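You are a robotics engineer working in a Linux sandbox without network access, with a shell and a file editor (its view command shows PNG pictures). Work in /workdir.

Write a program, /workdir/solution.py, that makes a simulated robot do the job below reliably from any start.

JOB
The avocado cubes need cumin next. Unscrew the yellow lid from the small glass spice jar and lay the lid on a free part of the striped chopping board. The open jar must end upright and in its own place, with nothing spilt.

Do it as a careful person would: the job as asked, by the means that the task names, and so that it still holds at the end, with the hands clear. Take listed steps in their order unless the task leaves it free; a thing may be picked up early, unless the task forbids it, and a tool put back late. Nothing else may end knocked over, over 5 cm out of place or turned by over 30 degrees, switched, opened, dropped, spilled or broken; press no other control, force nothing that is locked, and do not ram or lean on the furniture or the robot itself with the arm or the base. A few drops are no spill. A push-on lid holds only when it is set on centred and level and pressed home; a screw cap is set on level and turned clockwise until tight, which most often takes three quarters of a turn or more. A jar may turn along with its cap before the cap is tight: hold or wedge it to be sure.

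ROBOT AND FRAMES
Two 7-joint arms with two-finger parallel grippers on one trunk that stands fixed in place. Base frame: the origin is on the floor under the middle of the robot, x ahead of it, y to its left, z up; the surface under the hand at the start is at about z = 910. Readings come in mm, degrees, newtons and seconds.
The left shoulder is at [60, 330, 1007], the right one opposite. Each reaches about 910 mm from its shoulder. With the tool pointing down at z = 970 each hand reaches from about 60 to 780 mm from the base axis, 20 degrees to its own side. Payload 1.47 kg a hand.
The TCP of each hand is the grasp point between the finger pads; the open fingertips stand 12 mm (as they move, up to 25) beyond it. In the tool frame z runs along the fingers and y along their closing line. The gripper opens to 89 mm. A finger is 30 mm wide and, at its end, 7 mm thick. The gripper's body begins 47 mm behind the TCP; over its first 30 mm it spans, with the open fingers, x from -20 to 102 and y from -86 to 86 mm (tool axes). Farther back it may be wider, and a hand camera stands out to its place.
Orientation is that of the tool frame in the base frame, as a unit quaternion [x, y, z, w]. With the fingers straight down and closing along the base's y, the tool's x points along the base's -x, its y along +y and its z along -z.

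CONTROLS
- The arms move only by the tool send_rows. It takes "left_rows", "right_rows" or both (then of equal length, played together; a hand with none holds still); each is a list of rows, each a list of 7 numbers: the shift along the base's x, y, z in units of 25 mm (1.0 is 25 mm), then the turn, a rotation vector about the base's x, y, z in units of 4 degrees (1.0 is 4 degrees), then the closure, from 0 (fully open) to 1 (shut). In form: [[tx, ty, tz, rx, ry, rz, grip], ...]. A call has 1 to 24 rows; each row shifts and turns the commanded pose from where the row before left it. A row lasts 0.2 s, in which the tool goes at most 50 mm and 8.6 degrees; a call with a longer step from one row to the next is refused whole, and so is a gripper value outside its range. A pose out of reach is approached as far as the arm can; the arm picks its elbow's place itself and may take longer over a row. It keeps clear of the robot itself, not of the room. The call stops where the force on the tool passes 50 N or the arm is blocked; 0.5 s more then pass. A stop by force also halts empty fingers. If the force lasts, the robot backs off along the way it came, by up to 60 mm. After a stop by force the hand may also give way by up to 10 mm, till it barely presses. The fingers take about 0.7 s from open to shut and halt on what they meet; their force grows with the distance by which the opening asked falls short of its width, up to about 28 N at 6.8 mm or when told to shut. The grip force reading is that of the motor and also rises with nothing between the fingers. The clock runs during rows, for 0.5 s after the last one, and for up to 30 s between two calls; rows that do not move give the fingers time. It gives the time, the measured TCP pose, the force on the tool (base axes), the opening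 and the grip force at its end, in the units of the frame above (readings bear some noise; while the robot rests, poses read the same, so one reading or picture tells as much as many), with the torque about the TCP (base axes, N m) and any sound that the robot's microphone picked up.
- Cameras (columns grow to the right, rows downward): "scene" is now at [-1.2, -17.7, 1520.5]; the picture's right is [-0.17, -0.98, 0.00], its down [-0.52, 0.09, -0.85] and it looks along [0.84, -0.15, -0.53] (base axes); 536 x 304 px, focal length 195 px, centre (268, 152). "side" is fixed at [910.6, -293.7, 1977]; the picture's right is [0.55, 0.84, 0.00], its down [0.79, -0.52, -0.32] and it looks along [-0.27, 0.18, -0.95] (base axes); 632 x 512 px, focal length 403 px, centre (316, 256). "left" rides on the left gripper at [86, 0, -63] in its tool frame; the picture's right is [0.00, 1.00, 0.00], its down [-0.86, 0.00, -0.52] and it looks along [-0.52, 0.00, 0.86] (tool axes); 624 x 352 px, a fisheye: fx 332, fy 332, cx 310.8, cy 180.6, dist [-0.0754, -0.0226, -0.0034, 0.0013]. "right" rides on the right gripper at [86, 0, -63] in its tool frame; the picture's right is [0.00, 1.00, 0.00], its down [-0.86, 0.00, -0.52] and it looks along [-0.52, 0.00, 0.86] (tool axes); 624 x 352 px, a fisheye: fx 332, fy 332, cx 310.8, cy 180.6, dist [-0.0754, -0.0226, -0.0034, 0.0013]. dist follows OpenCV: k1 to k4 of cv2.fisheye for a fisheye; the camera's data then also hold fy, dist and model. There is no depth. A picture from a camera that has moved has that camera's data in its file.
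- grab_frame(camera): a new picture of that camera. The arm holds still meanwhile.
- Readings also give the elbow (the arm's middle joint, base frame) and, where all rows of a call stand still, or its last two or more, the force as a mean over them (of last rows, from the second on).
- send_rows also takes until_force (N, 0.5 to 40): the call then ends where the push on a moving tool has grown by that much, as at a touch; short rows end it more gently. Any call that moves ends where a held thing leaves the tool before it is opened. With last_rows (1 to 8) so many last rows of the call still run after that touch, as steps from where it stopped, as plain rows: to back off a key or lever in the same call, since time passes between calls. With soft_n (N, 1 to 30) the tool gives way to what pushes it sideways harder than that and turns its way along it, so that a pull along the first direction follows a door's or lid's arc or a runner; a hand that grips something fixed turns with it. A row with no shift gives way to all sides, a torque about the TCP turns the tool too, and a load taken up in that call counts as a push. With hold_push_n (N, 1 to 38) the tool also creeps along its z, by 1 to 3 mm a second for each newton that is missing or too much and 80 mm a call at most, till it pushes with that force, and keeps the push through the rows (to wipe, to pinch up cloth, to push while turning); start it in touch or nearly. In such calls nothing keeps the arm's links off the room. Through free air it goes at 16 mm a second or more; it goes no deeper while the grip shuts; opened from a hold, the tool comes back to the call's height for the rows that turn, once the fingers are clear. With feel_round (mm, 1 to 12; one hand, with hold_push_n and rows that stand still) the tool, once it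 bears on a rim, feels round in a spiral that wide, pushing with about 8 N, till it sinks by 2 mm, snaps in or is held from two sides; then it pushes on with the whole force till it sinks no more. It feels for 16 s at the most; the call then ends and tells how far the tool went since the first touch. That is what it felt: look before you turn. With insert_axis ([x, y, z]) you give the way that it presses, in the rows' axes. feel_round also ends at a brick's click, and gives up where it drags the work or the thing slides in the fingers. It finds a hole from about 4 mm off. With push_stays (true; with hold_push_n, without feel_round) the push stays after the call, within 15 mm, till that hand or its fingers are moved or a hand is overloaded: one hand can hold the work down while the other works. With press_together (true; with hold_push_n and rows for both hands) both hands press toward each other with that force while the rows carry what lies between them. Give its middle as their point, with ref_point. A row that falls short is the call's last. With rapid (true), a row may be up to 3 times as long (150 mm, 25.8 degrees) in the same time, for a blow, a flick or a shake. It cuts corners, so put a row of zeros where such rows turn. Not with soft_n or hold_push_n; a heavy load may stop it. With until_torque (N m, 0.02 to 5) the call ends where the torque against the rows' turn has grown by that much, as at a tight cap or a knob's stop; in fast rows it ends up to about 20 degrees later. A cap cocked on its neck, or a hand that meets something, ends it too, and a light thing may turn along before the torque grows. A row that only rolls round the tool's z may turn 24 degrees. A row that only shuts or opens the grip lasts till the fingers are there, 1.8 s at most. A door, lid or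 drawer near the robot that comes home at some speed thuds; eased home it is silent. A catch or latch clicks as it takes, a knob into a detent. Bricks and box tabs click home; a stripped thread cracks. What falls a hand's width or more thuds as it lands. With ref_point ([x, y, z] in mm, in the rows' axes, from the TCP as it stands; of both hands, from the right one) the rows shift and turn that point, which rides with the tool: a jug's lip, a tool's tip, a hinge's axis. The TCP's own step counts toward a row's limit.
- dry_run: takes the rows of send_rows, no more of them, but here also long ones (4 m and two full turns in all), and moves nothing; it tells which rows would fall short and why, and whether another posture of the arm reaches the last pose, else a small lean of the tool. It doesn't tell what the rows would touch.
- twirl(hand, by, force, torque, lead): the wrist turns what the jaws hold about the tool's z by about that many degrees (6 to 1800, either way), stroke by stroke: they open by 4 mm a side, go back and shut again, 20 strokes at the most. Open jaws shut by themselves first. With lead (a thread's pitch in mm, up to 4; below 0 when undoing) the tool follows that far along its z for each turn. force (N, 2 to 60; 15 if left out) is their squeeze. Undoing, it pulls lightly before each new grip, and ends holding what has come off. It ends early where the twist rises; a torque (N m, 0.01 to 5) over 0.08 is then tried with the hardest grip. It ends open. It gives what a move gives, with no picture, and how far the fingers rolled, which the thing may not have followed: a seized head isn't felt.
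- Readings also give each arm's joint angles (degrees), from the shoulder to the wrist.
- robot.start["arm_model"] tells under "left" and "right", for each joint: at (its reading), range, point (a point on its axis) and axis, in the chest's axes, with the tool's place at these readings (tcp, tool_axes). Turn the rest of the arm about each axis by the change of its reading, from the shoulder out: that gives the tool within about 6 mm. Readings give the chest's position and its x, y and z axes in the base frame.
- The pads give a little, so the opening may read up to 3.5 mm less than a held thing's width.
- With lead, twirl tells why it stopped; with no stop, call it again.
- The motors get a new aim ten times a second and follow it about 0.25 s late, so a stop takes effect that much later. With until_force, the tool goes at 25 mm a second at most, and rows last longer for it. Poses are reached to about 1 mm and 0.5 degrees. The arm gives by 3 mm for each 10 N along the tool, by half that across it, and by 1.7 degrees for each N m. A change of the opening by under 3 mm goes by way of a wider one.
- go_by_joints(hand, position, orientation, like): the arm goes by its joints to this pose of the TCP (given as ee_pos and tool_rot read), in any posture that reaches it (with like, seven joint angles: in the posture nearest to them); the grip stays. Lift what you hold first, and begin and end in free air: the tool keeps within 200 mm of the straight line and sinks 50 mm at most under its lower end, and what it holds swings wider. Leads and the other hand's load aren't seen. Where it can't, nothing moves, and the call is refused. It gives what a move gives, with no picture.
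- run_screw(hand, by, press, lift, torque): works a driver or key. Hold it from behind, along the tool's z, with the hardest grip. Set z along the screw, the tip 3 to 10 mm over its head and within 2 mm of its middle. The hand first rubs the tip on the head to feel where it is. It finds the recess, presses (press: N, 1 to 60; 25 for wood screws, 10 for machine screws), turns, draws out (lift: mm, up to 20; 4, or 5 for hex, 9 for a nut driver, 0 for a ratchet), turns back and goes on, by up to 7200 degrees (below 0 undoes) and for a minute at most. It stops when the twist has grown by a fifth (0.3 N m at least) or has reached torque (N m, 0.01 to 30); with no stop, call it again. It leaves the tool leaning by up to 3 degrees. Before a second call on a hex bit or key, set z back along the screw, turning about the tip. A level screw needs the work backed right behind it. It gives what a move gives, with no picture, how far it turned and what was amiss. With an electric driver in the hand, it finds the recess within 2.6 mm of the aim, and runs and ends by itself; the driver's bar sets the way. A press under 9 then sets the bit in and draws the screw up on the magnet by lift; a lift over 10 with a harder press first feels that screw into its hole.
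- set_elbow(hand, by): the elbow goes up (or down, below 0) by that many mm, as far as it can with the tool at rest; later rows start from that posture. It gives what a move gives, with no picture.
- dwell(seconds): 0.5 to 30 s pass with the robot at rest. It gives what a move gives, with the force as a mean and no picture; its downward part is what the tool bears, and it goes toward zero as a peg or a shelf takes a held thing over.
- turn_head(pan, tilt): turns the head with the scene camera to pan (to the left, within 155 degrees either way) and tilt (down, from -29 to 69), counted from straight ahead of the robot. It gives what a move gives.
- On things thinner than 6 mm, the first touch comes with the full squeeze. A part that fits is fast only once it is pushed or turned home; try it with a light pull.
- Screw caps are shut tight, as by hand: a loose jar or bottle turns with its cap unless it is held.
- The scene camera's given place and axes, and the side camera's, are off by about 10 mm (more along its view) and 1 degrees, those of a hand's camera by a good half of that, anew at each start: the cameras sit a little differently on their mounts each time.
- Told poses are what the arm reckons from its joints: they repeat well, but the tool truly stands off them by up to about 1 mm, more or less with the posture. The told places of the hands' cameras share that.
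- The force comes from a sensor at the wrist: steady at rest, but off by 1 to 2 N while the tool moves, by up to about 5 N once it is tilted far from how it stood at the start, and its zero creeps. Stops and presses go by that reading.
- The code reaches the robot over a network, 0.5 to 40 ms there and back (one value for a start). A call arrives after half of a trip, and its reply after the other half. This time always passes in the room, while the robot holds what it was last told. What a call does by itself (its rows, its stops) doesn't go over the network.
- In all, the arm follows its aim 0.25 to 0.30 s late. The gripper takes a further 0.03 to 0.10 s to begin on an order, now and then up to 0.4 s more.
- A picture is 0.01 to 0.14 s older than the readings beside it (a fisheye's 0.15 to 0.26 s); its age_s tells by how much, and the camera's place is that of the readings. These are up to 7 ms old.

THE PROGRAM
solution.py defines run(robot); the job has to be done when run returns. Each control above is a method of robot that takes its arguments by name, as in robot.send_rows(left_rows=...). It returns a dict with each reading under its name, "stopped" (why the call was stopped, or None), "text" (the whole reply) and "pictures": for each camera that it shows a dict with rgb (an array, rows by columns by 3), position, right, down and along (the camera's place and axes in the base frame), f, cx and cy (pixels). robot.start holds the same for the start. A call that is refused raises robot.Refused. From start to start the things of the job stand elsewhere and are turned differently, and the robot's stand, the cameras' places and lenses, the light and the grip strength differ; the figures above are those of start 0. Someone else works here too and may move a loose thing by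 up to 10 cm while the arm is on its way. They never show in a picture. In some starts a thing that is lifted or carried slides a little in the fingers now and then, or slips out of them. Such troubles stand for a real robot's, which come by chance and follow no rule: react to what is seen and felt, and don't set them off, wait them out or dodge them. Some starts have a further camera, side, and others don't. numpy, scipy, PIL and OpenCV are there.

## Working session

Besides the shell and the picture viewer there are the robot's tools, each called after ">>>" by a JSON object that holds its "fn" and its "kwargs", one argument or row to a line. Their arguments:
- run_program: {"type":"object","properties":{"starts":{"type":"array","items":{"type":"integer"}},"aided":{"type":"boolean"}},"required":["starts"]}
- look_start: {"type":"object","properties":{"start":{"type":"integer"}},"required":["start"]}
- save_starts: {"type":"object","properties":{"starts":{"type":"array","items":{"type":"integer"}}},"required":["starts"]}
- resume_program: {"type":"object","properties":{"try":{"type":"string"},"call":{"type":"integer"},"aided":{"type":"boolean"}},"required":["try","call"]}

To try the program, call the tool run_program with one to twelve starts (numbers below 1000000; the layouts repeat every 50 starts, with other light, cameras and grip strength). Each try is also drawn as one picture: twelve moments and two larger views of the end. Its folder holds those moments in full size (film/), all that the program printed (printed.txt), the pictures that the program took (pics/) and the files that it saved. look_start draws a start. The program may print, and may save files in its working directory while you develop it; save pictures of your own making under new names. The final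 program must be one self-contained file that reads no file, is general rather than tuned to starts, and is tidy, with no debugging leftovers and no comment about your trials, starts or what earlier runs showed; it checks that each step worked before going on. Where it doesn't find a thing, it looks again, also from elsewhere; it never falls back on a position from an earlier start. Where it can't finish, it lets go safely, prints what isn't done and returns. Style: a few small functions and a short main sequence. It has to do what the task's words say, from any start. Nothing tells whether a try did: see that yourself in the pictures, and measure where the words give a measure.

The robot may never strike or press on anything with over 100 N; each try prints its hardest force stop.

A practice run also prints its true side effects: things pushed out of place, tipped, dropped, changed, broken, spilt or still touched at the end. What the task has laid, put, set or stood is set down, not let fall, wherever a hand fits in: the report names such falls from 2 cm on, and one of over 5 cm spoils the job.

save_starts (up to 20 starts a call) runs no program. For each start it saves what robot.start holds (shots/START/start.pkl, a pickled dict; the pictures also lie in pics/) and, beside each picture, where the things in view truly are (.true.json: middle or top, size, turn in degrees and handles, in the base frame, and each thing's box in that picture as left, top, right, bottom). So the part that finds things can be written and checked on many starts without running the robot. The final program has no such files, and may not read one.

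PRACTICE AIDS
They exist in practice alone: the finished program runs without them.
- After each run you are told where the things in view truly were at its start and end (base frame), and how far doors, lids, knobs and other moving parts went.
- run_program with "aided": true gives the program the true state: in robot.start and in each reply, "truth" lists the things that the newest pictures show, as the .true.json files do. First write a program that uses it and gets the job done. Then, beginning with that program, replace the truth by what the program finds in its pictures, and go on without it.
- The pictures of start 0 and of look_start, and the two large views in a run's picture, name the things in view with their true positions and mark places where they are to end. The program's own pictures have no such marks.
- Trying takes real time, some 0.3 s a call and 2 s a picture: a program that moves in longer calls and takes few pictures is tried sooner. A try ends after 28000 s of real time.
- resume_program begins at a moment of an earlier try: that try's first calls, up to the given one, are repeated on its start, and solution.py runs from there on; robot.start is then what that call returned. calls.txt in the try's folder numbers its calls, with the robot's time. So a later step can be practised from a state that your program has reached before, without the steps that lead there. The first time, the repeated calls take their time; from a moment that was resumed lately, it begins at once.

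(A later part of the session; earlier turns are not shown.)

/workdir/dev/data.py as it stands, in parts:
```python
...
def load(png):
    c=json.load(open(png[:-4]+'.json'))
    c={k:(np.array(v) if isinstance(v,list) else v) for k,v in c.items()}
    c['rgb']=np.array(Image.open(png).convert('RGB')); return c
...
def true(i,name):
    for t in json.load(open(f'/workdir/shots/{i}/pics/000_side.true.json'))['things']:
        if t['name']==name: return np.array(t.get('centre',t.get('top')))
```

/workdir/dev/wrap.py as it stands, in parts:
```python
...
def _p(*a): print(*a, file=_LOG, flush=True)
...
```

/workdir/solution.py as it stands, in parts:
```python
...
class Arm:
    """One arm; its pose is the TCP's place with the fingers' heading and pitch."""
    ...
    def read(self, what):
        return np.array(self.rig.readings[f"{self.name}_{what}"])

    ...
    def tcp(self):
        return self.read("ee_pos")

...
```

>>> {"fn": "run_program", "kwargs": {
  "starts": [20,21,22,23,24,25,26,27,28,29]
}}

```text
start 20: the program ran to its end; ended at 105 s after 65 calls; force stops 0; side effects: none; picture: runs/027_start20/film.png
truly, at the start (base frame, mm): jar of cumin middle [360.0, -105.0, 960.0], turned -75.0 degrees; chopping board top [847.0, -235.0, 935.0], turned -90.0 degrees; lid middle [360.0, -105.0, 1004.0], turned -75.0 degrees; third worktop cupboard drawer middle [435.0, 110.0, 761.0], slid to 0.0 (shut 0.0, open 340.0); scored avocado cube middle [744.0, -36.0, 951.0], turned 103.0 degrees; scored avocado cube middle [755.0, -10.0, 950.0], turned 103.0 degrees; scored avocado cube middle [742.0, -59.0, 953.0], turned 103.0 degrees; scored avocado cube middle [747.0, -80.0, 956.0], turned 103.0 degrees
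truly, at the end (base frame, mm): jar of cumin middle [360.0, -106.0, 960.0], turned -74.0 degrees; chopping board top [847.0, -235.0, 935.0], turned -90.0 degrees; black phone middle [628.0, -254.0, 914.0], turned -85.0 degrees; lid middle [740.0, -371.0, 944.0], turned -90.0 degrees; potato masher middle [510.0, 570.0, 940.0], turned -90.0 degrees; fork middle [590.0, 570.0, 921.0], turned -90.0 degrees; scored avocado cube middle [781.0, -313.0, 952.0], turned -177.0 degrees; scored avocado cube middle [780.0, -291.0, 948.0], turned -177.0 degrees; scored avocado cube middle [803.0, -313.0, 952.0], turned -177.0 degrees; small avocado half middle [800.0, -300.0, 950.0], turned -177.0 degrees; scored avocado cube middle [802.0, -290.0, 947.0], turned -177.0 degrees; steel measuring spoon middle [645.0, 570.0, 919.0], turned -90.0 degrees; scored avocado cube middle [788.0, -174.0, 956.0], turned 97.0 degrees; scored avocado cube middle [800.0, -191.0, 959.0], turned 97.0 degrees; scored avocado cube middle [822.0, -309.0, 953.0], turned -177.0 degrees; scored avocado cube middle [822.0, -289.0, 950.0], turned -177.0 degrees
truly, parts that move: third worktop cupboard drawer slides from 0 (shut) to 340 (open) mm: 0 at the start, 0 to 0 on the way, 0 at the end; fourth worktop cupboard drawer slides from 0 (shut) to 340 (open) mm: 0 at the start, 0 to 0 on the way, 0 at the end
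Done: the jar stands open and its lid lies on the board.

start 21: the program ran to its end; ended at 99 s after 65 calls; force stops 0; side effects: none; picture: runs/027_start21/film.png
truly, at the start (base frame, mm): jar of cumin middle [628.0, -105.0, 960.0], turned -2.0 degrees; chopping board top [897.0, -285.0, 935.0], turned -90.0 degrees; lid middle [628.0, -105.0, 1004.0], turned -2.0 degrees
truly, at the end (base frame, mm): jar of cumin middle [629.0, -105.0, 960.0], turned 0.0 degrees; chopping board top [897.0, -285.0, 935.0], turned -90.0 degrees; black phone middle [678.0, -304.0, 914.0], turned -85.0 degrees; potato masher middle [560.0, 520.0, 940.0], turned -90.0 degrees; fork middle [640.0, 520.0, 921.0], turned -90.0 degrees; lid middle [785.0, -310.0, 944.0], turned 1.0 degrees; steel measuring spoon middle [695.0, 520.0, 919.0], turned -90.0 degrees; fourth worktop cupboard drawer middle [485.0, -420.0, 761.0], slid to 0.0 (shut 0.0, open 340.0); scored avocado cube middle [830.0, -341.0, 948.0], turned -177.0 degrees; scored avocado cube middle [831.0, -363.0, 952.0], turned -177.0 degrees; scored avocado cube middle [797.0, -130.0, 956.0], turned 103.0 degrees; scored avocado cube middle [811.0, -148.0, 960.0], turned 103.0 degrees; scored avocado cube middle [838.0, -224.0, 956.0], turned 97.0 degrees; scored avocado cube middle [792.0, -109.0, 953.0], turned 103.0 degrees; scored avocado cube middle [850.0, -241.0, 959.0], turned 97.0 degrees; scored avocado cube middle [852.0, -340.0, 947.0], turned -177.0 degrees
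truly, parts that move: fourth worktop cupboard drawer slides from 0 (shut) to 340 (open) mm: 0 at the start, 0 to 0 on the way, 0 at the end; third worktop cupboard drawer slides from 0 (shut) to 340 (open) mm: 0 at the start, 0 to 0 on the way, 0 at the end
Done: the jar stands open and its lid lies on the board.

start 22: the program ran to its end; ended at 102 s after 66 calls; force stops 0; side effects: none; picture: runs/027_start22/film.png
truly, at the start (base frame, mm): jar of cumin middle [498.0, -149.0, 960.0], turned -94.0 degrees; chopping board top [847.0, -235.0, 935.0], turned -90.0 degrees; lid middle [498.0, -149.0, 1004.0], turned -94.0 degrees; scored avocado cube middle [742.0, -59.0, 953.0], turned 103.0 degrees; scored avocado cube middle [744.0, -36.0, 951.0], turned 103.0 degrees; third worktop cupboard drawer middle [435.0, 110.0, 761.0], slid to 0.0 (shut 0.0, open 340.0); scored avocado cube middle [755.0, -10.0, 950.0], turned 103.0 degrees
truly, at the end (base frame, mm): jar of cumin middle [499.0, -151.0, 960.0], turned -95.0 degrees; chopping board top [847.0, -235.0, 935.0], turned -90.0 degrees; black phone middle [628.0, -254.0, 914.0], turned -85.0 degrees; lid middle [732.0, -383.0, 944.0], turned -96.0 degrees; potato masher middle [510.0, 570.0, 940.0], turned -90.0 degrees; fork middle [590.0, 570.0, 921.0], turned -90.0 degrees; scored avocado cube middle [781.0, -313.0, 952.0], turned -177.0 degrees; scored avocado cube middle [780.0, -291.0, 948.0], turned -177.0 degrees; scored avocado cube middle [803.0, -313.0, 952.0], turned -177.0 degrees; small avocado half middle [800.0, -300.0, 950.0], turned -177.0 degrees; scored avocado cube middle [802.0, -290.0, 947.0], turned -177.0 degrees; scored avocado cube middle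 [788.0, -174.0, 956.0], turned 97.0 degrees; scored avocado cube middle [800.0, -191.0, 959.0], turned 97.0 degrees; scored avocado cube middle [822.0, -309.0, 953.0], turned -177.0 degrees; scored avocado cube middle [822.0, -289.0, 950.0], turned -177.0 degrees; fourth worktop cupboard drawer middle [435.0, -370.0, 761.0], slid to 0.0 (shut 0.0, open 340.0)
truly, parts that move: third worktop cupboard drawer slides from 0 (shut) to 340 (open) mm: 0 at the start, 0 to 0 on the way, 0 at the end; fourth worktop cupboard drawer slides from 0 (shut) to 340 (open) mm: 0 at the start, 0 to 0 on the way, 0 at the end
Done: the jar stands open and its lid lies on the board.

start 23: the program ran to its end; ended at 416 s after 230 calls; force stops 0; side effects: cumin tipped; cumin was pushed out of place; picture: runs/027_start23/film.png
truly, at the start (base frame, mm): jar of cumin middle [471.0, 241.0, 960.0], turned -172.0 degrees; chopping board top [847.0, -235.0, 935.0], turned -90.0 degrees; lid middle [471.0, 241.0, 1004.0], turned -172.0 degrees; black phone middle [628.0, -254.0, 914.0], turned -85.0 degrees; scored avocado cube middle [742.0, -59.0, 953.0], turned 103.0 degrees; scored avocado cube middle [747.0, -80.0, 956.0], turned 103.0 degrees; scored avocado cube middle [744.0, -36.0, 951.0], turned 103.0 degrees; scored avocado cube middle [761.0, -98.0, 960.0], turned 103.0 degrees; scored avocado cube middle [755.0, -10.0, 950.0], turned 103.0 degrees; scored avocado cube middle [765.0, -56.0, 950.0], turned 103.0 degrees; big avocado half middle [764.0, -53.0, 955.0], turned 103.0 degrees; scored avocado cube middle [770.0, -78.0, 952.0], turned 103.0 degrees; scored avocado cube middle [775.0, -30.0, 950.0], turned 103.0 degrees
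truly, at the end (base frame, mm): jar of cumin middle [644.0, -293.0, 948.0], turned 80.0 degrees; chopping board top [847.0, -235.0, 935.0], turned -90.0 degrees; black phone middle [631.0, -250.0, 914.0], turned -83.0 degrees; lid middle [690.0, -287.0, 955.0], turned -79.0 degrees; potato masher middle [510.0, 570.0, 940.0], turned -90.0 degrees; fork middle [590.0, 570.0, 921.0], turned -90.0 degrees; scored avocado cube middle [781.0, -312.0, 952.0], turned -177.0 degrees; scored avocado cube middle [780.0, -291.0, 948.0], turned -177.0 degrees; scored avocado cube middle [803.0, -313.0, 952.0], turned -177.0 degrees; small avocado half middle [800.0, -300.0, 950.0], turned -177.0 degrees; scored avocado cube middle [802.0, -290.0, 947.0], turned -177.0 degrees; steel measuring spoon middle [645.0, 570.0, 919.0], turned -90.0 degrees; scored avocado cube middle [788.0, -174.0, 956.0], turned 97.0 degrees; scored avocado cube middle [801.0, -191.0, 959.0], turned 97.0 degrees; scored avocado cube middle [822.0, -309.0, 953.0], turned -177.0 degrees; scored avocado cube middle [822.0, -289.0, 950.0], turned -177.0 degrees
truly, parts that move: fourth worktop cupboard drawer slides from 0 (shut) to 340 (open) mm: 0 at the start, 0 to 0 on the way, 0 at the end; second worktop cupboard drawer slides from 0 (shut) to 340 (open) mm: 0 at the start, 0 to 0 on the way, 0 at the end; third worktop cupboard drawer slides from 0 (shut) to 340 (open) mm: 0 at the start, 0 to 0 on the way, 0 at the end
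Not done: the lid could not be laid on the board.

start 24: the program ran to its end; ended at 297 s after 186 calls; force stops 0; side effects: none; picture: runs/027_start24/film.png
truly, at the start (base frame, mm): jar of cumin middle [647.0, 83.0, 960.0], turned -152.0 degrees; chopping board top [847.0, -235.0, 935.0], turned -90.0 degrees; lid middle [647.0, 83.0, 1004.0], turned -152.0 degrees; black phone middle [628.0, -254.0, 914.0], turned -85.0 degrees; scored avocado cube middle [742.0, -59.0, 953.0], turned 103.0 degrees; scored avocado cube middle [747.0, -80.0, 956.0], turned 103.0 degrees; scored avocado cube middle [744.0, -36.0, 951.0], turned 103.0 degrees; scored avocado cube middle [761.0, -98.0, 960.0], turned 103.0 degrees
truly, at the end (base frame, mm): jar of cumin middle [646.0, 81.0, 960.0], turned -73.0 degrees; chopping board top [847.0, -235.0, 935.0], turned -90.0 degrees; black phone middle [628.0, -254.0, 914.0], turned -85.0 degrees; lid middle [734.0, -373.0, 944.0], turned 8.0 degrees; potato masher middle [510.0, 570.0, 940.0], turned -90.0 degrees; fork middle [590.0, 570.0, 921.0], turned -90.0 degrees; scored avocado cube middle [781.0, -312.0, 952.0], turned -177.0 degrees; scored avocado cube middle [780.0, -291.0, 948.0], turned -177.0 degrees; scored avocado cube middle [803.0, -313.0, 952.0], turned -177.0 degrees; small avocado half middle [800.0, -300.0, 950.0], turned -177.0 degrees; scored avocado cube middle [802.0, -290.0, 947.0], turned -177.0 degrees; steel measuring spoon middle [645.0, 570.0, 919.0], turned -90.0 degrees; scored avocado cube middle [788.0, -174.0, 956.0], turned 97.0 degrees; scored avocado cube middle [801.0, -191.0, 959.0], turned 97.0 degrees; scored avocado cube middle [822.0, -309.0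, 953.0], turned -177.0 degrees; scored avocado cube middle [822.0, -289.0, 950.0], turned -177.0 degrees
truly, parts that move: fourth worktop cupboard drawer slides from 0 (shut) to 340 (open) mm: 0 at the start, 0 to 0 on the way, 0 at the end; third worktop cupboard drawer slides from 0 (shut) to 340 (open) mm: 0 at the start, 0 to 0 on the way, 0 at the end
Done: the jar stands open and its lid lies on the board.

start 25: the program ran to its end; ended at 262 s after 149 calls; force stops 0; side effects: none; picture: runs/027_start25/film.png
truly, at the start (base frame, mm): jar of cumin middle [711.0, 218.0, 960.0], turned -107.0 degrees; chopping board top [897.0, -235.0, 935.0], turned -90.0 degrees; lid middle [711.0, 218.0, 1004.0], turned -107.0 degrees
truly, at the end (base frame, mm): jar of cumin middle [722.0, 210.0, 960.0], turned -58.0 degrees; chopping board top [897.0, -235.0, 935.0], turned -90.0 degrees; lid middle [722.0, 210.0, 1007.0], turned 145.0 degrees; black phone middle [678.0, -254.0, 914.0], turned -85.0 degrees; potato masher middle [560.0, 570.0, 940.0], turned -90.0 degrees; fork middle [640.0, 570.0, 921.0], turned -90.0 degrees; fourth worktop cupboard drawer middle [485.0, -370.0, 761.0], slid to 0.0 (shut 0.0, open 340.0); scored avocado cube middle [831.0, -313.0, 952.0], turned -177.0 degrees; steel measuring spoon middle [695.0, 570.0, 919.0], turned -90.0 degrees; scored avocado cube middle [830.0, -291.0, 948.0], turned -177.0 degrees; scored avocado cube middle [853.0, -313.0, 952.0], turned -177.0 degrees; small avocado half middle [850.0, -300.0, 950.0], turned -177.0 degrees; scored avocado cube middle [852.0, -290.0, 947.0], turned -177.0 degrees; scored avocado cube middle [838.0, -174.0, 956.0], turned 97.0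 degrees; scored avocado cube middle [850.0, -191.0, 959.0], turned 97.0 degrees; scored avocado cube middle [797.0, -80.0, 956.0], turned 103.0 degrees
truly, parts that move: fourth worktop cupboard drawer slides from 0 (shut) to 340 (open) mm: 0 at the start, 0 to 0 on the way, 0 at the end; third worktop cupboard drawer slides from 0 (shut) to 340 (open) mm: 0 at the start, 0 to 0 on the way, 0 at the end; second worktop cupboard drawer slides from 0 (shut) to 340 (open) mm: 0 at the start, 0 to 0 on the way, 0 at the end
Not done: the lid did not come off.

start 26: the program ran to its end; ended at 106 s after 68 calls; force stops 0; side effects: none; picture: runs/027_start26/film.png
truly, at the start (base frame, mm): jar of cumin middle [562.0, 90.0, 960.0], turned 64.0 degrees; chopping board top [847.0, -235.0, 935.0], turned -90.0 degrees; lid middle [562.0, 90.0, 1004.0], turned 64.0 degrees; black phone middle [628.0, -254.0, 914.0], turned -85.0 degrees; third worktop cupboard drawer middle [435.0, 110.0, 761.0], slid to 0.0 (shut 0.0, open 340.0)
truly, at the end (base frame, mm): jar of cumin middle [563.0, 90.0, 960.0], turned 65.0 degrees; chopping board top [847.0, -235.0, 935.0], turned -90.0 degrees; black phone middle [628.0, -254.0, 914.0], turned -85.0 degrees; lid middle [734.0, -386.0, 944.0], turned 44.0 degrees; potato masher middle [510.0, 570.0, 940.0], turned -90.0 degrees; fork middle [590.0, 570.0, 921.0], turned -90.0 degrees; scored avocado cube middle [781.0, -313.0, 952.0], turned -177.0 degrees; scored avocado cube middle [780.0, -291.0, 948.0], turned -177.0 degrees; scored avocado cube middle [803.0, -313.0, 952.0], turned -177.0 degrees; small avocado half middle [800.0, -300.0, 950.0], turned -177.0 degrees; scored avocado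 cube middle [802.0, -290.0, 947.0], turned -177.0 degrees; steel measuring spoon middle [645.0, 570.0, 919.0], turned -90.0 degrees; scored avocado cube middle [788.0, -174.0, 956.0], turned 97.0 degrees; scored avocado cube middle [800.0, -191.0, 959.0], turned 97.0 degrees; scored avocado cube middle [822.0, -309.0, 953.0], turned -177.0 degrees; scored avocado cube middle [822.0, -289.0, 950.0], turned -177.0 degrees
truly, parts that move: third worktop cupboard drawer slides from 0 (shut) to 340 (open) mm: 0 at the start, 0 to 0 on the way, 0 at the end; fourth worktop cupboard drawer slides from 0 (shut) to 340 (open) mm: 0 at the start, 0 to 0 on the way, 0 at the end
Done: the jar stands open and its lid lies on the board.

start 27: the program ran to its end; ended at 99 s after 65 calls; force stops 0; side effects: none; picture: runs/027_start27/film.png
truly, at the start (base frame, mm): jar of cumin middle [488.0, -215.0, 960.0], turned 96.0 degrees; chopping board top [847.0, -235.0, 935.0], turned -90.0 degrees; lid middle [488.0, -215.0, 1004.0], turned 96.0 degrees; scored avocado cube middle [744.0, -36.0, 951.0], turned 103.0 degrees; scored avocado cube middle [742.0, -59.0, 953.0], turned 103.0 degrees; scored avocado cube middle [755.0, -10.0, 950.0], turned 103.0 degrees; scored avocado cube middle [747.0, -80.0, 956.0], turned 103.0 degrees; scored avocado cube middle [775.0, -30.0, 950.0], turned 103.0 degrees; scored avocado cube middle [765.0, -56.0, 950.0], turned 103.0 degrees; dab of avocado pulp middle [772.0, 124.0, 938.0], turned -90.0 degrees; big avocado half middle [764.0, -53.0, 955.0], turned 103.0 degrees; scored avocado cube middle [761.0, -98.0, 960.0], turned 103.0 degrees; scored avocado cube middle [770.0, -79.0, 952.0],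 turned 103.0 degrees; scored avocado cube middle [788.0, -53.0, 953.0], turned 103.0 degrees; scored avocado cube middle [789.0, -94.0, 960.0], turned 103.0 degrees; scored avocado cube middle [793.0, -74.0, 955.0], turned 103.0 degrees
truly, at the end (base frame, mm): jar of cumin middle [487.0, -216.0, 960.0], turned 96.0 degrees; chopping board top [847.0, -235.0, 935.0], turned -90.0 degrees; black phone middle [628.0, -254.0, 914.0], turned -85.0 degrees; lid middle [741.0, -350.0, 944.0], turned 99.0 degrees; potato masher middle [510.0, 570.0, 940.0], turned -90.0 degrees; fork middle [590.0, 570.0, 921.0], turned -90.0 degrees; scored avocado cube middle [781.0, -313.0, 952.0], turned -177.0 degrees; scored avocado cube middle [780.0, -291.0, 948.0], turned -177.0 degrees; scored avocado cube middle [803.0, -313.0, 952.0], turned -177.0 degrees; small avocado half middle [800.0, -300.0, 950.0], turned -177.0 degrees; scored avocado cube middle [802.0, -290.0, 947.0], turned -177.0 degrees; steel measuring spoon middle [645.0, 570.0, 919.0], turned -90.0 degrees; scored avocado cube middle [788.0, -174.0, 956.0], turned 97.0 degrees; scored avocado cube middle [800.0, -191.0, 959.0], turned 97.0 degrees; scored avocado cube middle [822.0, -309.0, 953.0], turned -177.0 degrees; scored avocado cube middle [822.0, -289.0, 950.0], turned -177.0 degrees
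truly, parts that move: fourth worktop cupboard drawer slides from 0 (shut) to 340 (open) mm: 0 at the start, 0 to 0 on the way, 0 at the end
Done: the jar stands open and its lid lies on the board.

start 28: the program ran to its end; ended at 107 s after 68 calls; force stops 0; side effects: none; picture: runs/027_start28/film.png
truly, at the start (base frame, mm): jar of cumin middle [623.0, -6.0, 960.0], turned -63.0 degrees; chopping board top [847.0, -235.0, 935.0], turned -90.0 degrees; lid middle [623.0, -6.0, 1004.0], turned -63.0 degrees; black phone middle [628.0, -254.0, 914.0], turned -85.0 degrees
truly, at the end (base frame, mm): jar of cumin middle [623.0, -10.0, 960.0], turned -63.0 degrees; chopping board top [847.0, -235.0, 935.0], turned -90.0 degrees; black phone middle [628.0, -254.0, 914.0], turned -85.0 degrees; lid middle [738.0, -378.0, 944.0], turned -83.0 degrees; potato masher middle [510.0, 570.0, 940.0], turned -90.0 degrees; fork middle [590.0, 570.0, 921.0], turned -90.0 degrees; scored avocado cube middle [781.0, -313.0, 952.0], turned -177.0 degrees; scored avocado cube middle [780.0, -291.0, 948.0], turned -177.0 degrees; scored avocado cube middle [803.0, -313.0, 952.0], turned -177.0 degrees; small avocado half middle [800.0, -300.0, 950.0], turned -177.0 degrees; scored avocado cube middle [802.0, -290.0, 947.0], turned -177.0 degrees; steel measuring spoon middle [645.0, 570.0, 919.0], turned -90.0 degrees; scored avocado cube middle [788.0, -174.0, 956.0], turned 97.0 degrees; scored avocado cube middle [800.0, -191.0, 959.0], turned 97.0 degrees; scored avocado cube middle [822.0, -309.0, 953.0], turned -177.0 degrees; scored avocado cube middle [822.0, -289.0, 950.0], turned -177.0 degrees
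truly, parts that move: fourth worktop cupboard drawer slides from 0 (shut) to 340 (open) mm: 0 at the start, 0 to 0 on the way, 0 at the end
Done: the jar stands open and its lid lies on the board.

start 29: the program ran to its end; ended at 119 s after 81 calls; force stops 0; side effects: none; picture: runs/027_start29/film.png
truly, at the start (base frame, mm): jar of cumin middle [314.0, -36.0, 960.0], turned 22.0 degrees; chopping board top [847.0, -285.0, 935.0], turned -90.0 degrees; lid middle [314.0, -36.0, 1004.0], turned 22.0 degrees; black phone middle [628.0, -304.0, 914.0], turned -85.0 degrees
truly, at the end (base frame, mm): jar of cumin middle [316.0, -37.0, 960.0], turned 21.0 degrees; chopping board top [847.0, -285.0, 935.0], turned -90.0 degrees; black phone middle [628.0, -304.0, 914.0], turned -85.0 degrees; potato masher middle [510.0, 520.0, 940.0], turned -90.0 degrees; fork middle [590.0, 520.0, 921.0], turned -90.0 degrees; lid middle [740.0, -300.0, 944.0], turned 21.0 degrees; steel measuring spoon middle [645.0, 520.0, 919.0], turned -90.0 degrees; scored avocado cube middle [780.0, -341.0, 948.0], turned -177.0 degrees; scored avocado cube middle [781.0, -363.0, 952.0], turned -177.0 degrees; scored avocado cube middle [747.0, -130.0, 956.0], turned 103.0 degrees; scored avocado cube middle [788.0, -224.0, 956.0], turned 97.0 degrees; scored avocado cube middle [761.0, -148.0, 960.0], turned 103.0 degrees; scored avocado cube middle [800.0, -241.0, 959.0], turned 97.0 degrees; scored avocado cube middle [742.0, -109.0, 953.0], turned 103.0 degrees; scored avocado cube middle [802.0, -340.0, 947.0], turned -177.0 degrees; scored avocado cube middle [803.0, -363.0, 952.0], turned -177.0 degrees
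truly, parts that move: fourth worktop cupboard drawer slides from 0 (shut) to 340 (open) mm: 0 at the start, 0 to 0 on the way, 0 at the end; third worktop cupboard drawer slides from 0 (shut) to 340 (open) mm: 0 at the start, 0 to 0 on the way, 0 at the end
Done: the jar stands open and its lid lies on the board.
```

View /workdir/runs/027_start23/film.png

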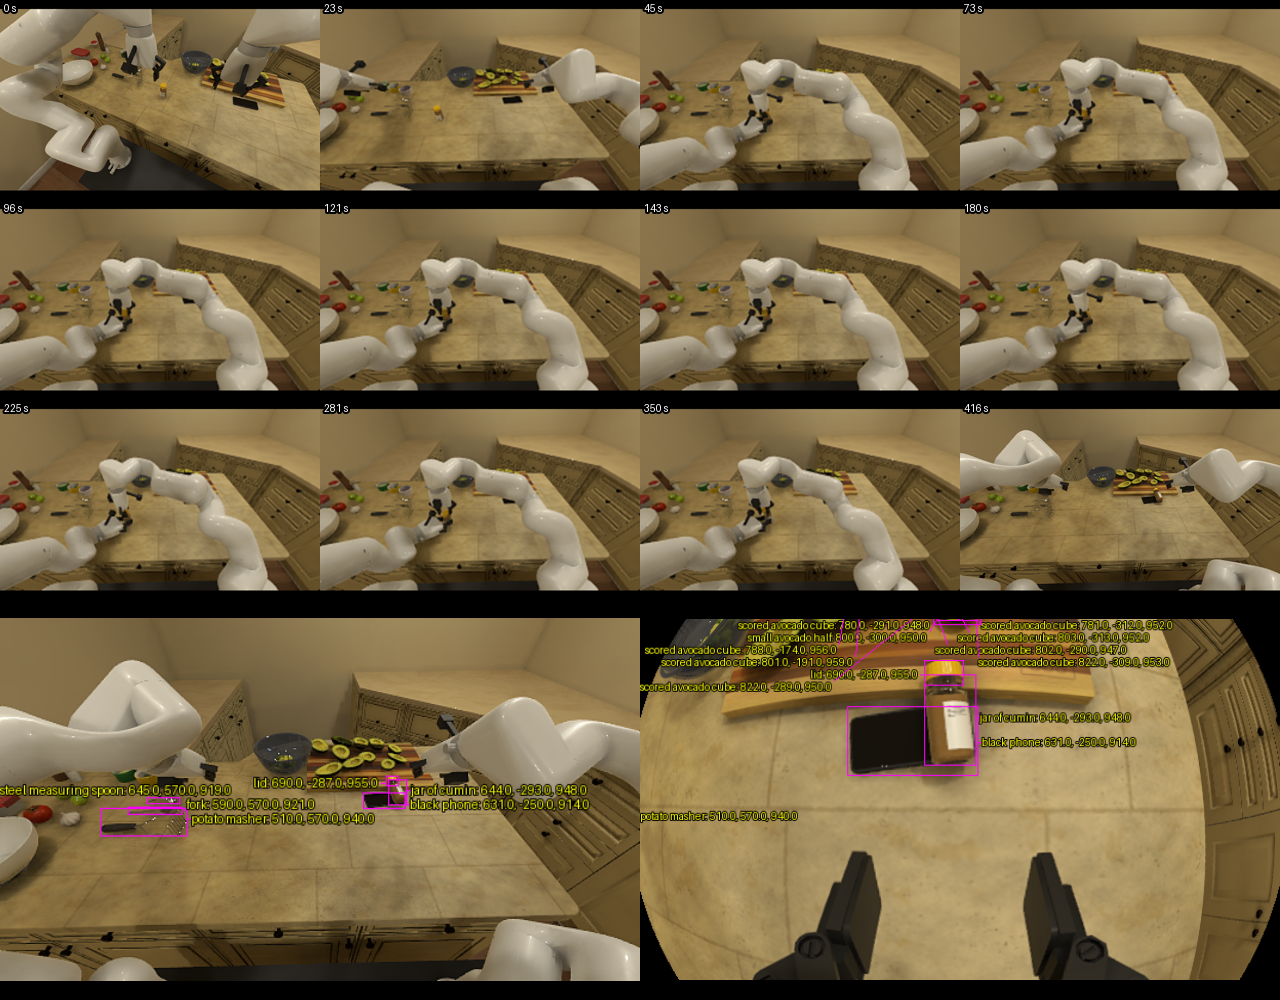

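```bash
cd /workdir && ls runs/027_start23 runs/027_start23/pics | head -60; head -90 runs/027_start23/calls.txt | cut -c1-220
```

```text
runs/027_start23:
calls.txt
film
film.png
pics
printed.txt
solution.py

runs/027_start23/pics:
000_left.json
000_left.png
000_right.json
000_right.png
000_scene.json
000_scene.png
000_side.json
000_side.png
004_right.json
004_right.png
007_right.json
007_right.png
011_left.json
011_left.png
012_scene.json
012_scene.png
018_left.json
018_left.png
020_left.json
020_left.png
023_left.json
023_left.png
032_right.json
032_right.png
118_right.json
118_right.png
193_right.json
193_right.png
244_right.json
244_right.png
249_right.json
249_right.png
255_right.json
255_right.png
264_left.json
264_left.png
1 6.2 s send_rows
2 7.4 s send_rows
3 7.4 s grab_frame
4 8.8 s turn_head
5 10.6 s send_rows
6 10.6 s grab_frame
7 16.1 s send_rows
8 17.3 s send_rows
9 17.3 s grab_frame
10 17.3 s grab_frame
11 20.7 s send_rows
12 21.7 s send_rows
13 22.7 s send_rows
14 25.2 s go_by_joints
15 25.2 s grab_frame
16 27.0 s send_rows
17 27.1 s grab_frame
18 28.7 s send_rows
19 28.7 s grab_frame
20 29.5 s send_rows
21 31.2 s send_rows
22 35.0 s send_rows
23 35.8 s send_rows
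24 37.0 s send_rows
25 40.4 s send_rows
26 40.4 s grab_frame
27 42.2 s send_rows
28 43.8 s send_rows
29 45.5 s send_rows
30 48.5 s send_rows
31 49.6 s send_rows
32 50.4 s send_rows
33 52.2 s send_rows
34 55.2 s send_rows
35 57.0 s send_rows
36 59.9 s send_rows
37 61.1 s send_rows
38 61.9 s send_rows
39 64.2 s send_rows
40 67.2 s send_rows
41 69.0 s send_rows
42 71.9 s send_rows
43 73.1 s send_rows
44 73.9 s send_rows
45 75.8 s send_rows
46 78.8 s send_rows
47 80.6 s send_rows
48 83.5 s send_rows
49 84.7 s send_rows
50 85.5 s send_rows
51 87.5 s send_rows
52 90.5 s send_rows
53 92.2 s send_rows
54 95.2 s send_rows
55 96.4 s send_rows
56 97.1 s send_rows
57 99.6 s send_rows
58 102.5 s send_rows
59 104.3 s send_rows
60 107.3 s send_rows
61 108.4 s send_rows
62 109.2 s send_rows
63 111.6 s send_rows
64 114.5 s send_rows
65 116.3 s send_rows
66 119.3 s send_rows
67 120.4 s send_rows
68 121.2 s send_rows
69 123.6 s send_rows
70 126.7 s send_rows
71 128.2 s send_rows
72 131.2 s send_rows
73 132.3 s send_rows
74 133.1 s send_rows
75 135.6 s send_rows
76 138.5 s send_rows
77 140.3 s send_rows
78 143.2 s send_rows
79 144.4 s send_rows
80 145.2 s send_rows
81 147.7 s send_rows
82 150.7 s send_rows
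83 152.4 s send_rows
84 155.4 s send_rows
85 156.6 s send_rows
86 157.3 s send_rows
87 159.7 s send_rows
88 160.5 s send_rows
89 161.2 s send_rows
90 164.8 s send_rows
```

```bash
cd /workdir && cat dev/build.sh dev/verbose.py dev/brief.sh; ls dev; cat dev/wrap*.py 2>/dev/null | head -80
```

```text
#!/bin/bash
cd /workdir
(cat dev/main.py; echo 'TRACED = [n for n in "find_spot grip_jar lift_if_free unscrew carry put_jar_back lay_lid set_down pick_up spot_is_free jar_stands slide_jar".split() if n in globals()]'; cat dev/wrap.py) > solution.py
python3 -c "import ast;ast.parse(open('solution.py').read())"

_rise1 = Arm.rise
def _risev(self, by, **kw):
    z = self.tcp[2]; out = _rise1(self, by, **kw)
    if by == 4.0: _p("   pull %.1f" % (self.tcp[2] - z), self.read("contact_force"), "left", self.rig.left.read("contact_force"))
    return out
Arm.rise = _risev
#!/bin/bash
# compact digest of dev logs
for d in "$@"; do echo "== $d: $(tail -1 $d/printed.txt | cut -c1-80)"; 
grep -h "^grip_jar\|^slide_jar\|^lay_lid\|^pick_up\|^put_jar\|^unscrew" $d/log.txt | sed 's/ |.*//' | tr '\n' ';' | tr -s ' ' | cut -c1-600; echo
echo "   strokes $(grep -c '^lift_if' $d/log.txt); near-c $(grep '  fit' $d/log.txt | grep -v ' 440 ' | grep -o 'c=[0-9.]*' | cut -c3- | tr '\n' ' '); far-c $(grep '  fit' $d/log.txt | grep ' 440 ' | grep -o 'c=[0-9.]*' | cut -c3- | tr '\n' ' ')"
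grep -h "  ! " $d/log.txt | grep -v "force on the tool changed" | cut -c1-220 | head -5; done
base.py
brief.sh
build.sh
buildf.sh
cam.py
data.py
exp1.py
exp2.py
fault.py
kin.py
main.py
main_v1.py
main_v2.py
main_v3.py
main_v4.py
sheet.py
t1.py
t10.py
t11.py
t12.py
t13.py
t14.py
t15.py
t16.py
t2.py
t3.py
t4.py
t5.py
t6.py
t7.py
t8.py
t9.py
verbose.py
views.py
vis.py
wrap.py


# ---- development logging (not part of the final program)
import pickle as _pk, time as _time
np.set_printoptions(precision=1, suppress=True, linewidth=220)
_LOG = open("log.txt", "w")
def _p(*a): print(*a, file=_LOG, flush=True)
_S = {"truth": None, "views": [], "rig": None}
def _thing(name):
    t = _S["truth"]
    t = (t["things"] if isinstance(t, dict) else t) or []
    return next((a for a in t if a["name"] == name), None)
_look0 = Rig.look
def _look(self, camera):
    r = self.robot.grab_frame(camera=camera); _S["truth"] = r.get("truth"); _S["rig"] = self
    view = dict(r["pictures"][camera]); view["tint"] = log_colours(view["rgb"]) - self.colour[camera]
    view["name"] = camera; view["lid"] = _thing("lid"); view["jar"] = _thing("jar of cumin"); view["t"] = self.readings["t"]
    view["colour"] = self.colour[camera]
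    if camera != "scene":
        arm = getattr(self, camera); view["tcp"], view["axes"], view["shift"] = arm.tcp, arm.axes, arm.shift
    _S["views"].append(view)
    return view
Rig.look = _look
_fit0 = fit_lid
def fit_lid(view, near, span, heights):
    p, c = _fit0(view, near, span, heights); t = view.get("lid")
    view.setdefault("fits", []).append((np.array(near), span, list(heights), p, c))
    _p("  fit", len(_S["views"]) - 1, view.get("name"), span, p, "c=%.2f" % c, *(("err", p - t["centre"], "tilt", t["tilt"]) if t else ()))
    return p, c
_call0 = Rig.call
def _call(self, control, **kw):
    _call0(self, control, **kw); r = self.readings
    extra = [l[:150] for l in r["text"].split("\n") if not l.startswith(("left", "right", "chest", "head", "t:", "stops so"))]
    extra = [l[:95] for l in extra]
    if control == "go_by_joints": _p("  joints", r["t"], r["left_ee_pos"], np.round(r["left_joint angles"]), r["left_elbow"])
    if extra: _p("  !", r["t"], [k for k in kw if k.endswith("rows")], extra)
Rig.call = _call
def _trace(name):
    f = globals()[name]
    def g(*a, **k):
        out = f(*a, **k); rig = _S["rig"]
        arms = [x for x in a if isinstance(x, Arm)]
        show = [getattr(o, "name", o) for o in out] if isinstance(out, tuple) else out
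        _p(name, "t=%.0f" % rig.readings["t"], "->", show, *[f"| {x.name} {x.pose} w{x.read('gripper_width')} F{x.read('contact_force')} q{x.read('joint angles').round().astype(int)}" for x in arms[:1]])
        return out
    globals()[name] = g
for _n in TRACED: _trace(_n)
_run0 = run
def run(robot):
    try: _run0(robot)
    finally:
        _pk.dump([{k: v for k, v in view.items() if k != "tint"} for view in _S["views"]], open("views.pkl", "wb"))
```

```bash
cd /workdir && cat > dev/verbose2.py <<'E'

def _tr(name, r):
    t = r.get("truth"); t = (t["things"] if isinstance(t, dict) else t) or []
    return next((a for a in t if a["name"] == name), None)
def _state(rig, tag):
    r = rig.robot.grab_frame(camera="left")
    j, l = _tr("jar of cumin", r), _tr("lid", r)
    f = lambda a: None if a is None else (np.round(a["centre"], 1).tolist(), "yaw", a.get("yaw", a.get("turn")), "tilt", a.get("tilt"))
    _p("     ", tag, "jar", f(j), "lid", f(l))
_rise1 = Arm.rise
def _risev(self, by, **kw):
    z = self.tcp[2]; out = _rise1(self, by, **kw); L = self.rig.left
    if self.name == "right":
        _p("   rise", round(by, 1), "turn", kw.get("turn"), "dz %.1f" % (self.tcp[2] - z), "tcp", self.tcp, "F", self.read("contact_force"), "T", np.round(self.read("torque"), 2).tolist(), "w", self.read("gripper_width"), self.read("finger_force"),
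           "| L", L.tcp, L.read("contact_force"), np.round(L.read("torque"), 2).tolist(), "w", L.read("gripper_width"), L.read("finger_force"))
        if kw.get("turn"): _state(self.rig, "after turn")
    return out
Arm.rise = _risev
E
bash dev/build.sh && cat dev/verbose2.py >> solution.py; python3 - <<'E'
import json,glob
f=sorted(glob.glob('/workdir/shots/0/pics/*true.json'))[0]
d=json.load(open(f))
t=d['things'] if isinstance(d,dict) else d
print([a for a in t if 'lid' in a['name'] or 'jar' in a['name']][:2])
E
```

```text
[{'name': 'jar of cumin', 'centre': [600.0, 90.0, 960.0], 'size': [43.0, 43.0, 100.0], 'yaw': 116.0, 'tilt': 0, 'foot_top_z': [910.0, 1010.0], 'box': [222, 223, 258, 270]}, {'name': 'lid', 'centre': [600.0, 90.0, 1004.0], 'size': [39.0, 39.0, 18.0], 'yaw': 116.0, 'tilt': 0, 'foot_top_z': [995.0, 1013.0], 'box': [221, 261, 251, 288]}]
```

>>> {"fn": "run_program", "kwargs": {
  "starts": [23,24,25],
  "aided": true
}}

```text
start 23: the program ran to its end; ended at 111 s after 72 calls; force stops 0; side effects: none; picture: runs/028_start23/film.png
truly, at the start (base frame, mm): jar of cumin middle [471.0, 241.0, 960.0], turned -172.0 degrees; chopping board top [847.0, -235.0, 935.0], turned -90.0 degrees; lid middle [471.0, 241.0, 1004.0], turned -172.0 degrees; black phone middle [628.0, -254.0, 914.0], turned -85.0 degrees; scored avocado cube middle [742.0, -59.0, 953.0], turned 103.0 degrees; scored avocado cube middle [747.0, -80.0, 956.0], turned 103.0 degrees; scored avocado cube middle [744.0, -36.0, 951.0], turned 103.0 degrees; scored avocado cube middle [761.0, -98.0, 960.0], turned 103.0 degrees; scored avocado cube middle [755.0, -10.0, 950.0], turned 103.0 degrees; scored avocado cube middle [765.0, -56.0, 950.0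], turned 103.0 degrees; big avocado half middle [764.0, -53.0, 955.0], turned 103.0 degrees; scored avocado cube middle [770.0, -78.0, 952.0], turned 103.0 degrees; scored avocado cube middle [775.0, -30.0, 950.0], turned 103.0 degrees
truly, at the end (base frame, mm): jar of cumin middle [472.0, 241.0, 960.0], turned -173.0 degrees; chopping board top [847.0, -235.0, 935.0], turned -90.0 degrees; black phone middle [628.0, -254.0, 914.0], turned -85.0 degrees; lid middle [739.0, -371.0, 944.0], turned 150.0 degrees; potato masher middle [510.0, 570.0, 940.0], turned -90.0 degrees; fork middle [590.0, 570.0, 921.0], turned -90.0 degrees; scored avocado cube middle [781.0, -312.0, 952.0], turned -177.0 degrees; scored avocado cube middle [780.0, -291.0, 948.0], turned -177.0 degrees; scored avocado cube middle [803.0, -313.0, 952.0], turned -177.0 degrees; small avocado half middle [800.0, -300.0, 950.0], turned -177.0 degrees; scored avocado cube middle [802.0, -290.0, 947.0], turned -177.0 degrees; steel measuring spoon middle [645.0, 570.0, 919.0], turned -90.0 degrees; scored avocado cube middle [788.0, -174.0, 956.0], turned 97.0 degrees; scored avocado cube middle [801.0, -191.0, 959.0], turned 97.0 degrees; scored avocado cube middle [822.0, -309.0, 953.0], turned -177.0 degrees; scored avocado cube middle [822.0, -289.0, 950.0], turned -177.0 degrees
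truly, parts that move: fourth worktop cupboard drawer slides from 0 (shut) to 340 (open) mm: 0 at the start, 0 to 0 on the way, 0 at the end; second worktop cupboard drawer slides from 0 (shut) to 340 (open) mm: 0 at the start, 0 to 0 on the way, 0 at the end; third worktop cupboard drawer slides from 0 (shut) to 340 (open) mm: 0 at the start, 0 to 0 on the way, 0 at the end
Done: the jar stands open and its lid lies on the board.

start 24: the program ran to its end; ended at 206 s after 139 calls; force stops 0; side effects: cumin tipped; cumin was pushed out of place; picture: runs/028_start24/film.png
truly, at the start (base frame, mm): jar of cumin middle [647.0, 83.0, 960.0], turned -152.0 degrees; chopping board top [847.0, -235.0, 935.0], turned -90.0 degrees; lid middle [647.0, 83.0, 1004.0], turned -152.0 degrees; black phone middle [628.0, -254.0, 914.0], turned -85.0 degrees; scored avocado cube middle [742.0, -59.0, 953.0], turned 103.0 degrees; scored avocado cube middle [747.0, -80.0, 956.0], turned 103.0 degrees; scored avocado cube middle [744.0, -36.0, 951.0], turned 103.0 degrees; scored avocado cube middle [761.0, -98.0, 960.0], turned 103.0 degrees
truly, at the end (base frame, mm): jar of cumin middle [637.0, -151.0, 935.0], turned -168.0 degrees; chopping board top [847.0, -235.0, 935.0], turned -90.0 degrees; black phone middle [628.0, -254.0, 914.0], turned -85.0 degrees; lid middle [660.0, -190.0, 938.0], turned -140.0 degrees; potato masher middle [510.0, 570.0, 940.0], turned -90.0 degrees; fork middle [590.0, 570.0, 921.0], turned -90.0 degrees; scored avocado cube middle [781.0, -312.0, 952.0], turned -177.0 degrees; scored avocado cube middle [780.0, -291.0, 948.0], turned -177.0 degrees; scored avocado cube middle [803.0, -313.0, 952.0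], turned -177.0 degrees; small avocado half middle [800.0, -300.0, 950.0], turned -177.0 degrees; scored avocado cube middle [802.0, -290.0, 947.0], turned -177.0 degrees; steel measuring spoon middle [645.0, 570.0, 919.0], turned -90.0 degrees; scored avocado cube middle [788.0, -174.0, 956.0], turned 97.0 degrees; scored avocado cube middle [801.0, -191.0, 959.0], turned 97.0 degrees; scored avocado cube middle [822.0, -309.0, 953.0], turned -177.0 degrees; scored avocado cube middle [822.0, -289.0, 950.0], turned -177.0 degrees
truly, parts that move: fourth worktop cupboard drawer slides from 0 (shut) to 340 (open) mm: 0 at the start, 0 to 0 on the way, 0 at the end; third worktop cupboard drawer slides from 0 (shut) to 340 (open) mm: 0 at the start, 0 to 0 on the way, 0 at the end
Not done: the hands could not get at the jar and its lid.

start 25: the program ran to its end; ended at 216 s after 140 calls; force stops 0; side effects: cumin tipped; cumin was pushed out of place; picture: runs/028_start25/film.png
truly, at the start (base frame, mm): jar of cumin middle [711.0, 218.0, 960.0], turned -107.0 degrees; chopping board top [897.0, -235.0, 935.0], turned -90.0 degrees; lid middle [711.0, 218.0, 1004.0], turned -107.0 degrees
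truly, at the end (base frame, mm): jar of cumin middle [600.0, 93.0, 932.0], turned -5.0 degrees; chopping board top [897.0, -235.0, 935.0], turned -90.0 degrees; black phone middle [678.0, -254.0, 914.0], turned -85.0 degrees; potato masher middle [560.0, 570.0, 940.0], turned -90.0 degrees; fork middle [640.0, 570.0, 921.0], turned -90.0 degrees; fourth worktop cupboard drawer middle [485.0, -370.0, 761.0], slid to 0.0 (shut 0.0, open 340.0); scored avocado cube middle [831.0, -313.0, 952.0], turned -177.0 degrees; steel measuring spoon middle [695.0, 570.0, 919.0], turned -90.0 degrees; scored avocado cube middle [830.0, -291.0, 948.0], turned -177.0 degrees; lid middle [708.0, -38.0, 930.0], turned 90.0 degrees; scored avocado cube middle [853.0, -313.0, 952.0], turned -177.0 degrees; small avocado half middle [850.0, -300.0, 950.0], turned -177.0 degrees; scored avocado cube middle [852.0, -290.0, 947.0], turned -177.0 degrees; scored avocado cube middle [838.0, -174.0, 956.0], turned 97.0 degrees; scored avocado cube middle [850.0, -191.0, 959.0], turned 97.0 degrees; scored avocado cube middle [797.0, -80.0, 956.0], turned 103.0 degrees
truly, parts that move: fourth worktop cupboard drawer slides from 0 (shut) to 340 (open) mm: 0 at the start, 0 to 0 on the way, 0 at the end; third worktop cupboard drawer slides from 0 (shut) to 340 (open) mm: 0 at the start, 0 to 0 on the way, 0 at the end; second worktop cupboard drawer slides from 0 (shut) to 340 (open) mm: 0 at the start, 0 to 0 on the way, 0 at the end
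Not done: the hands could not get at the jar and its lid.
```

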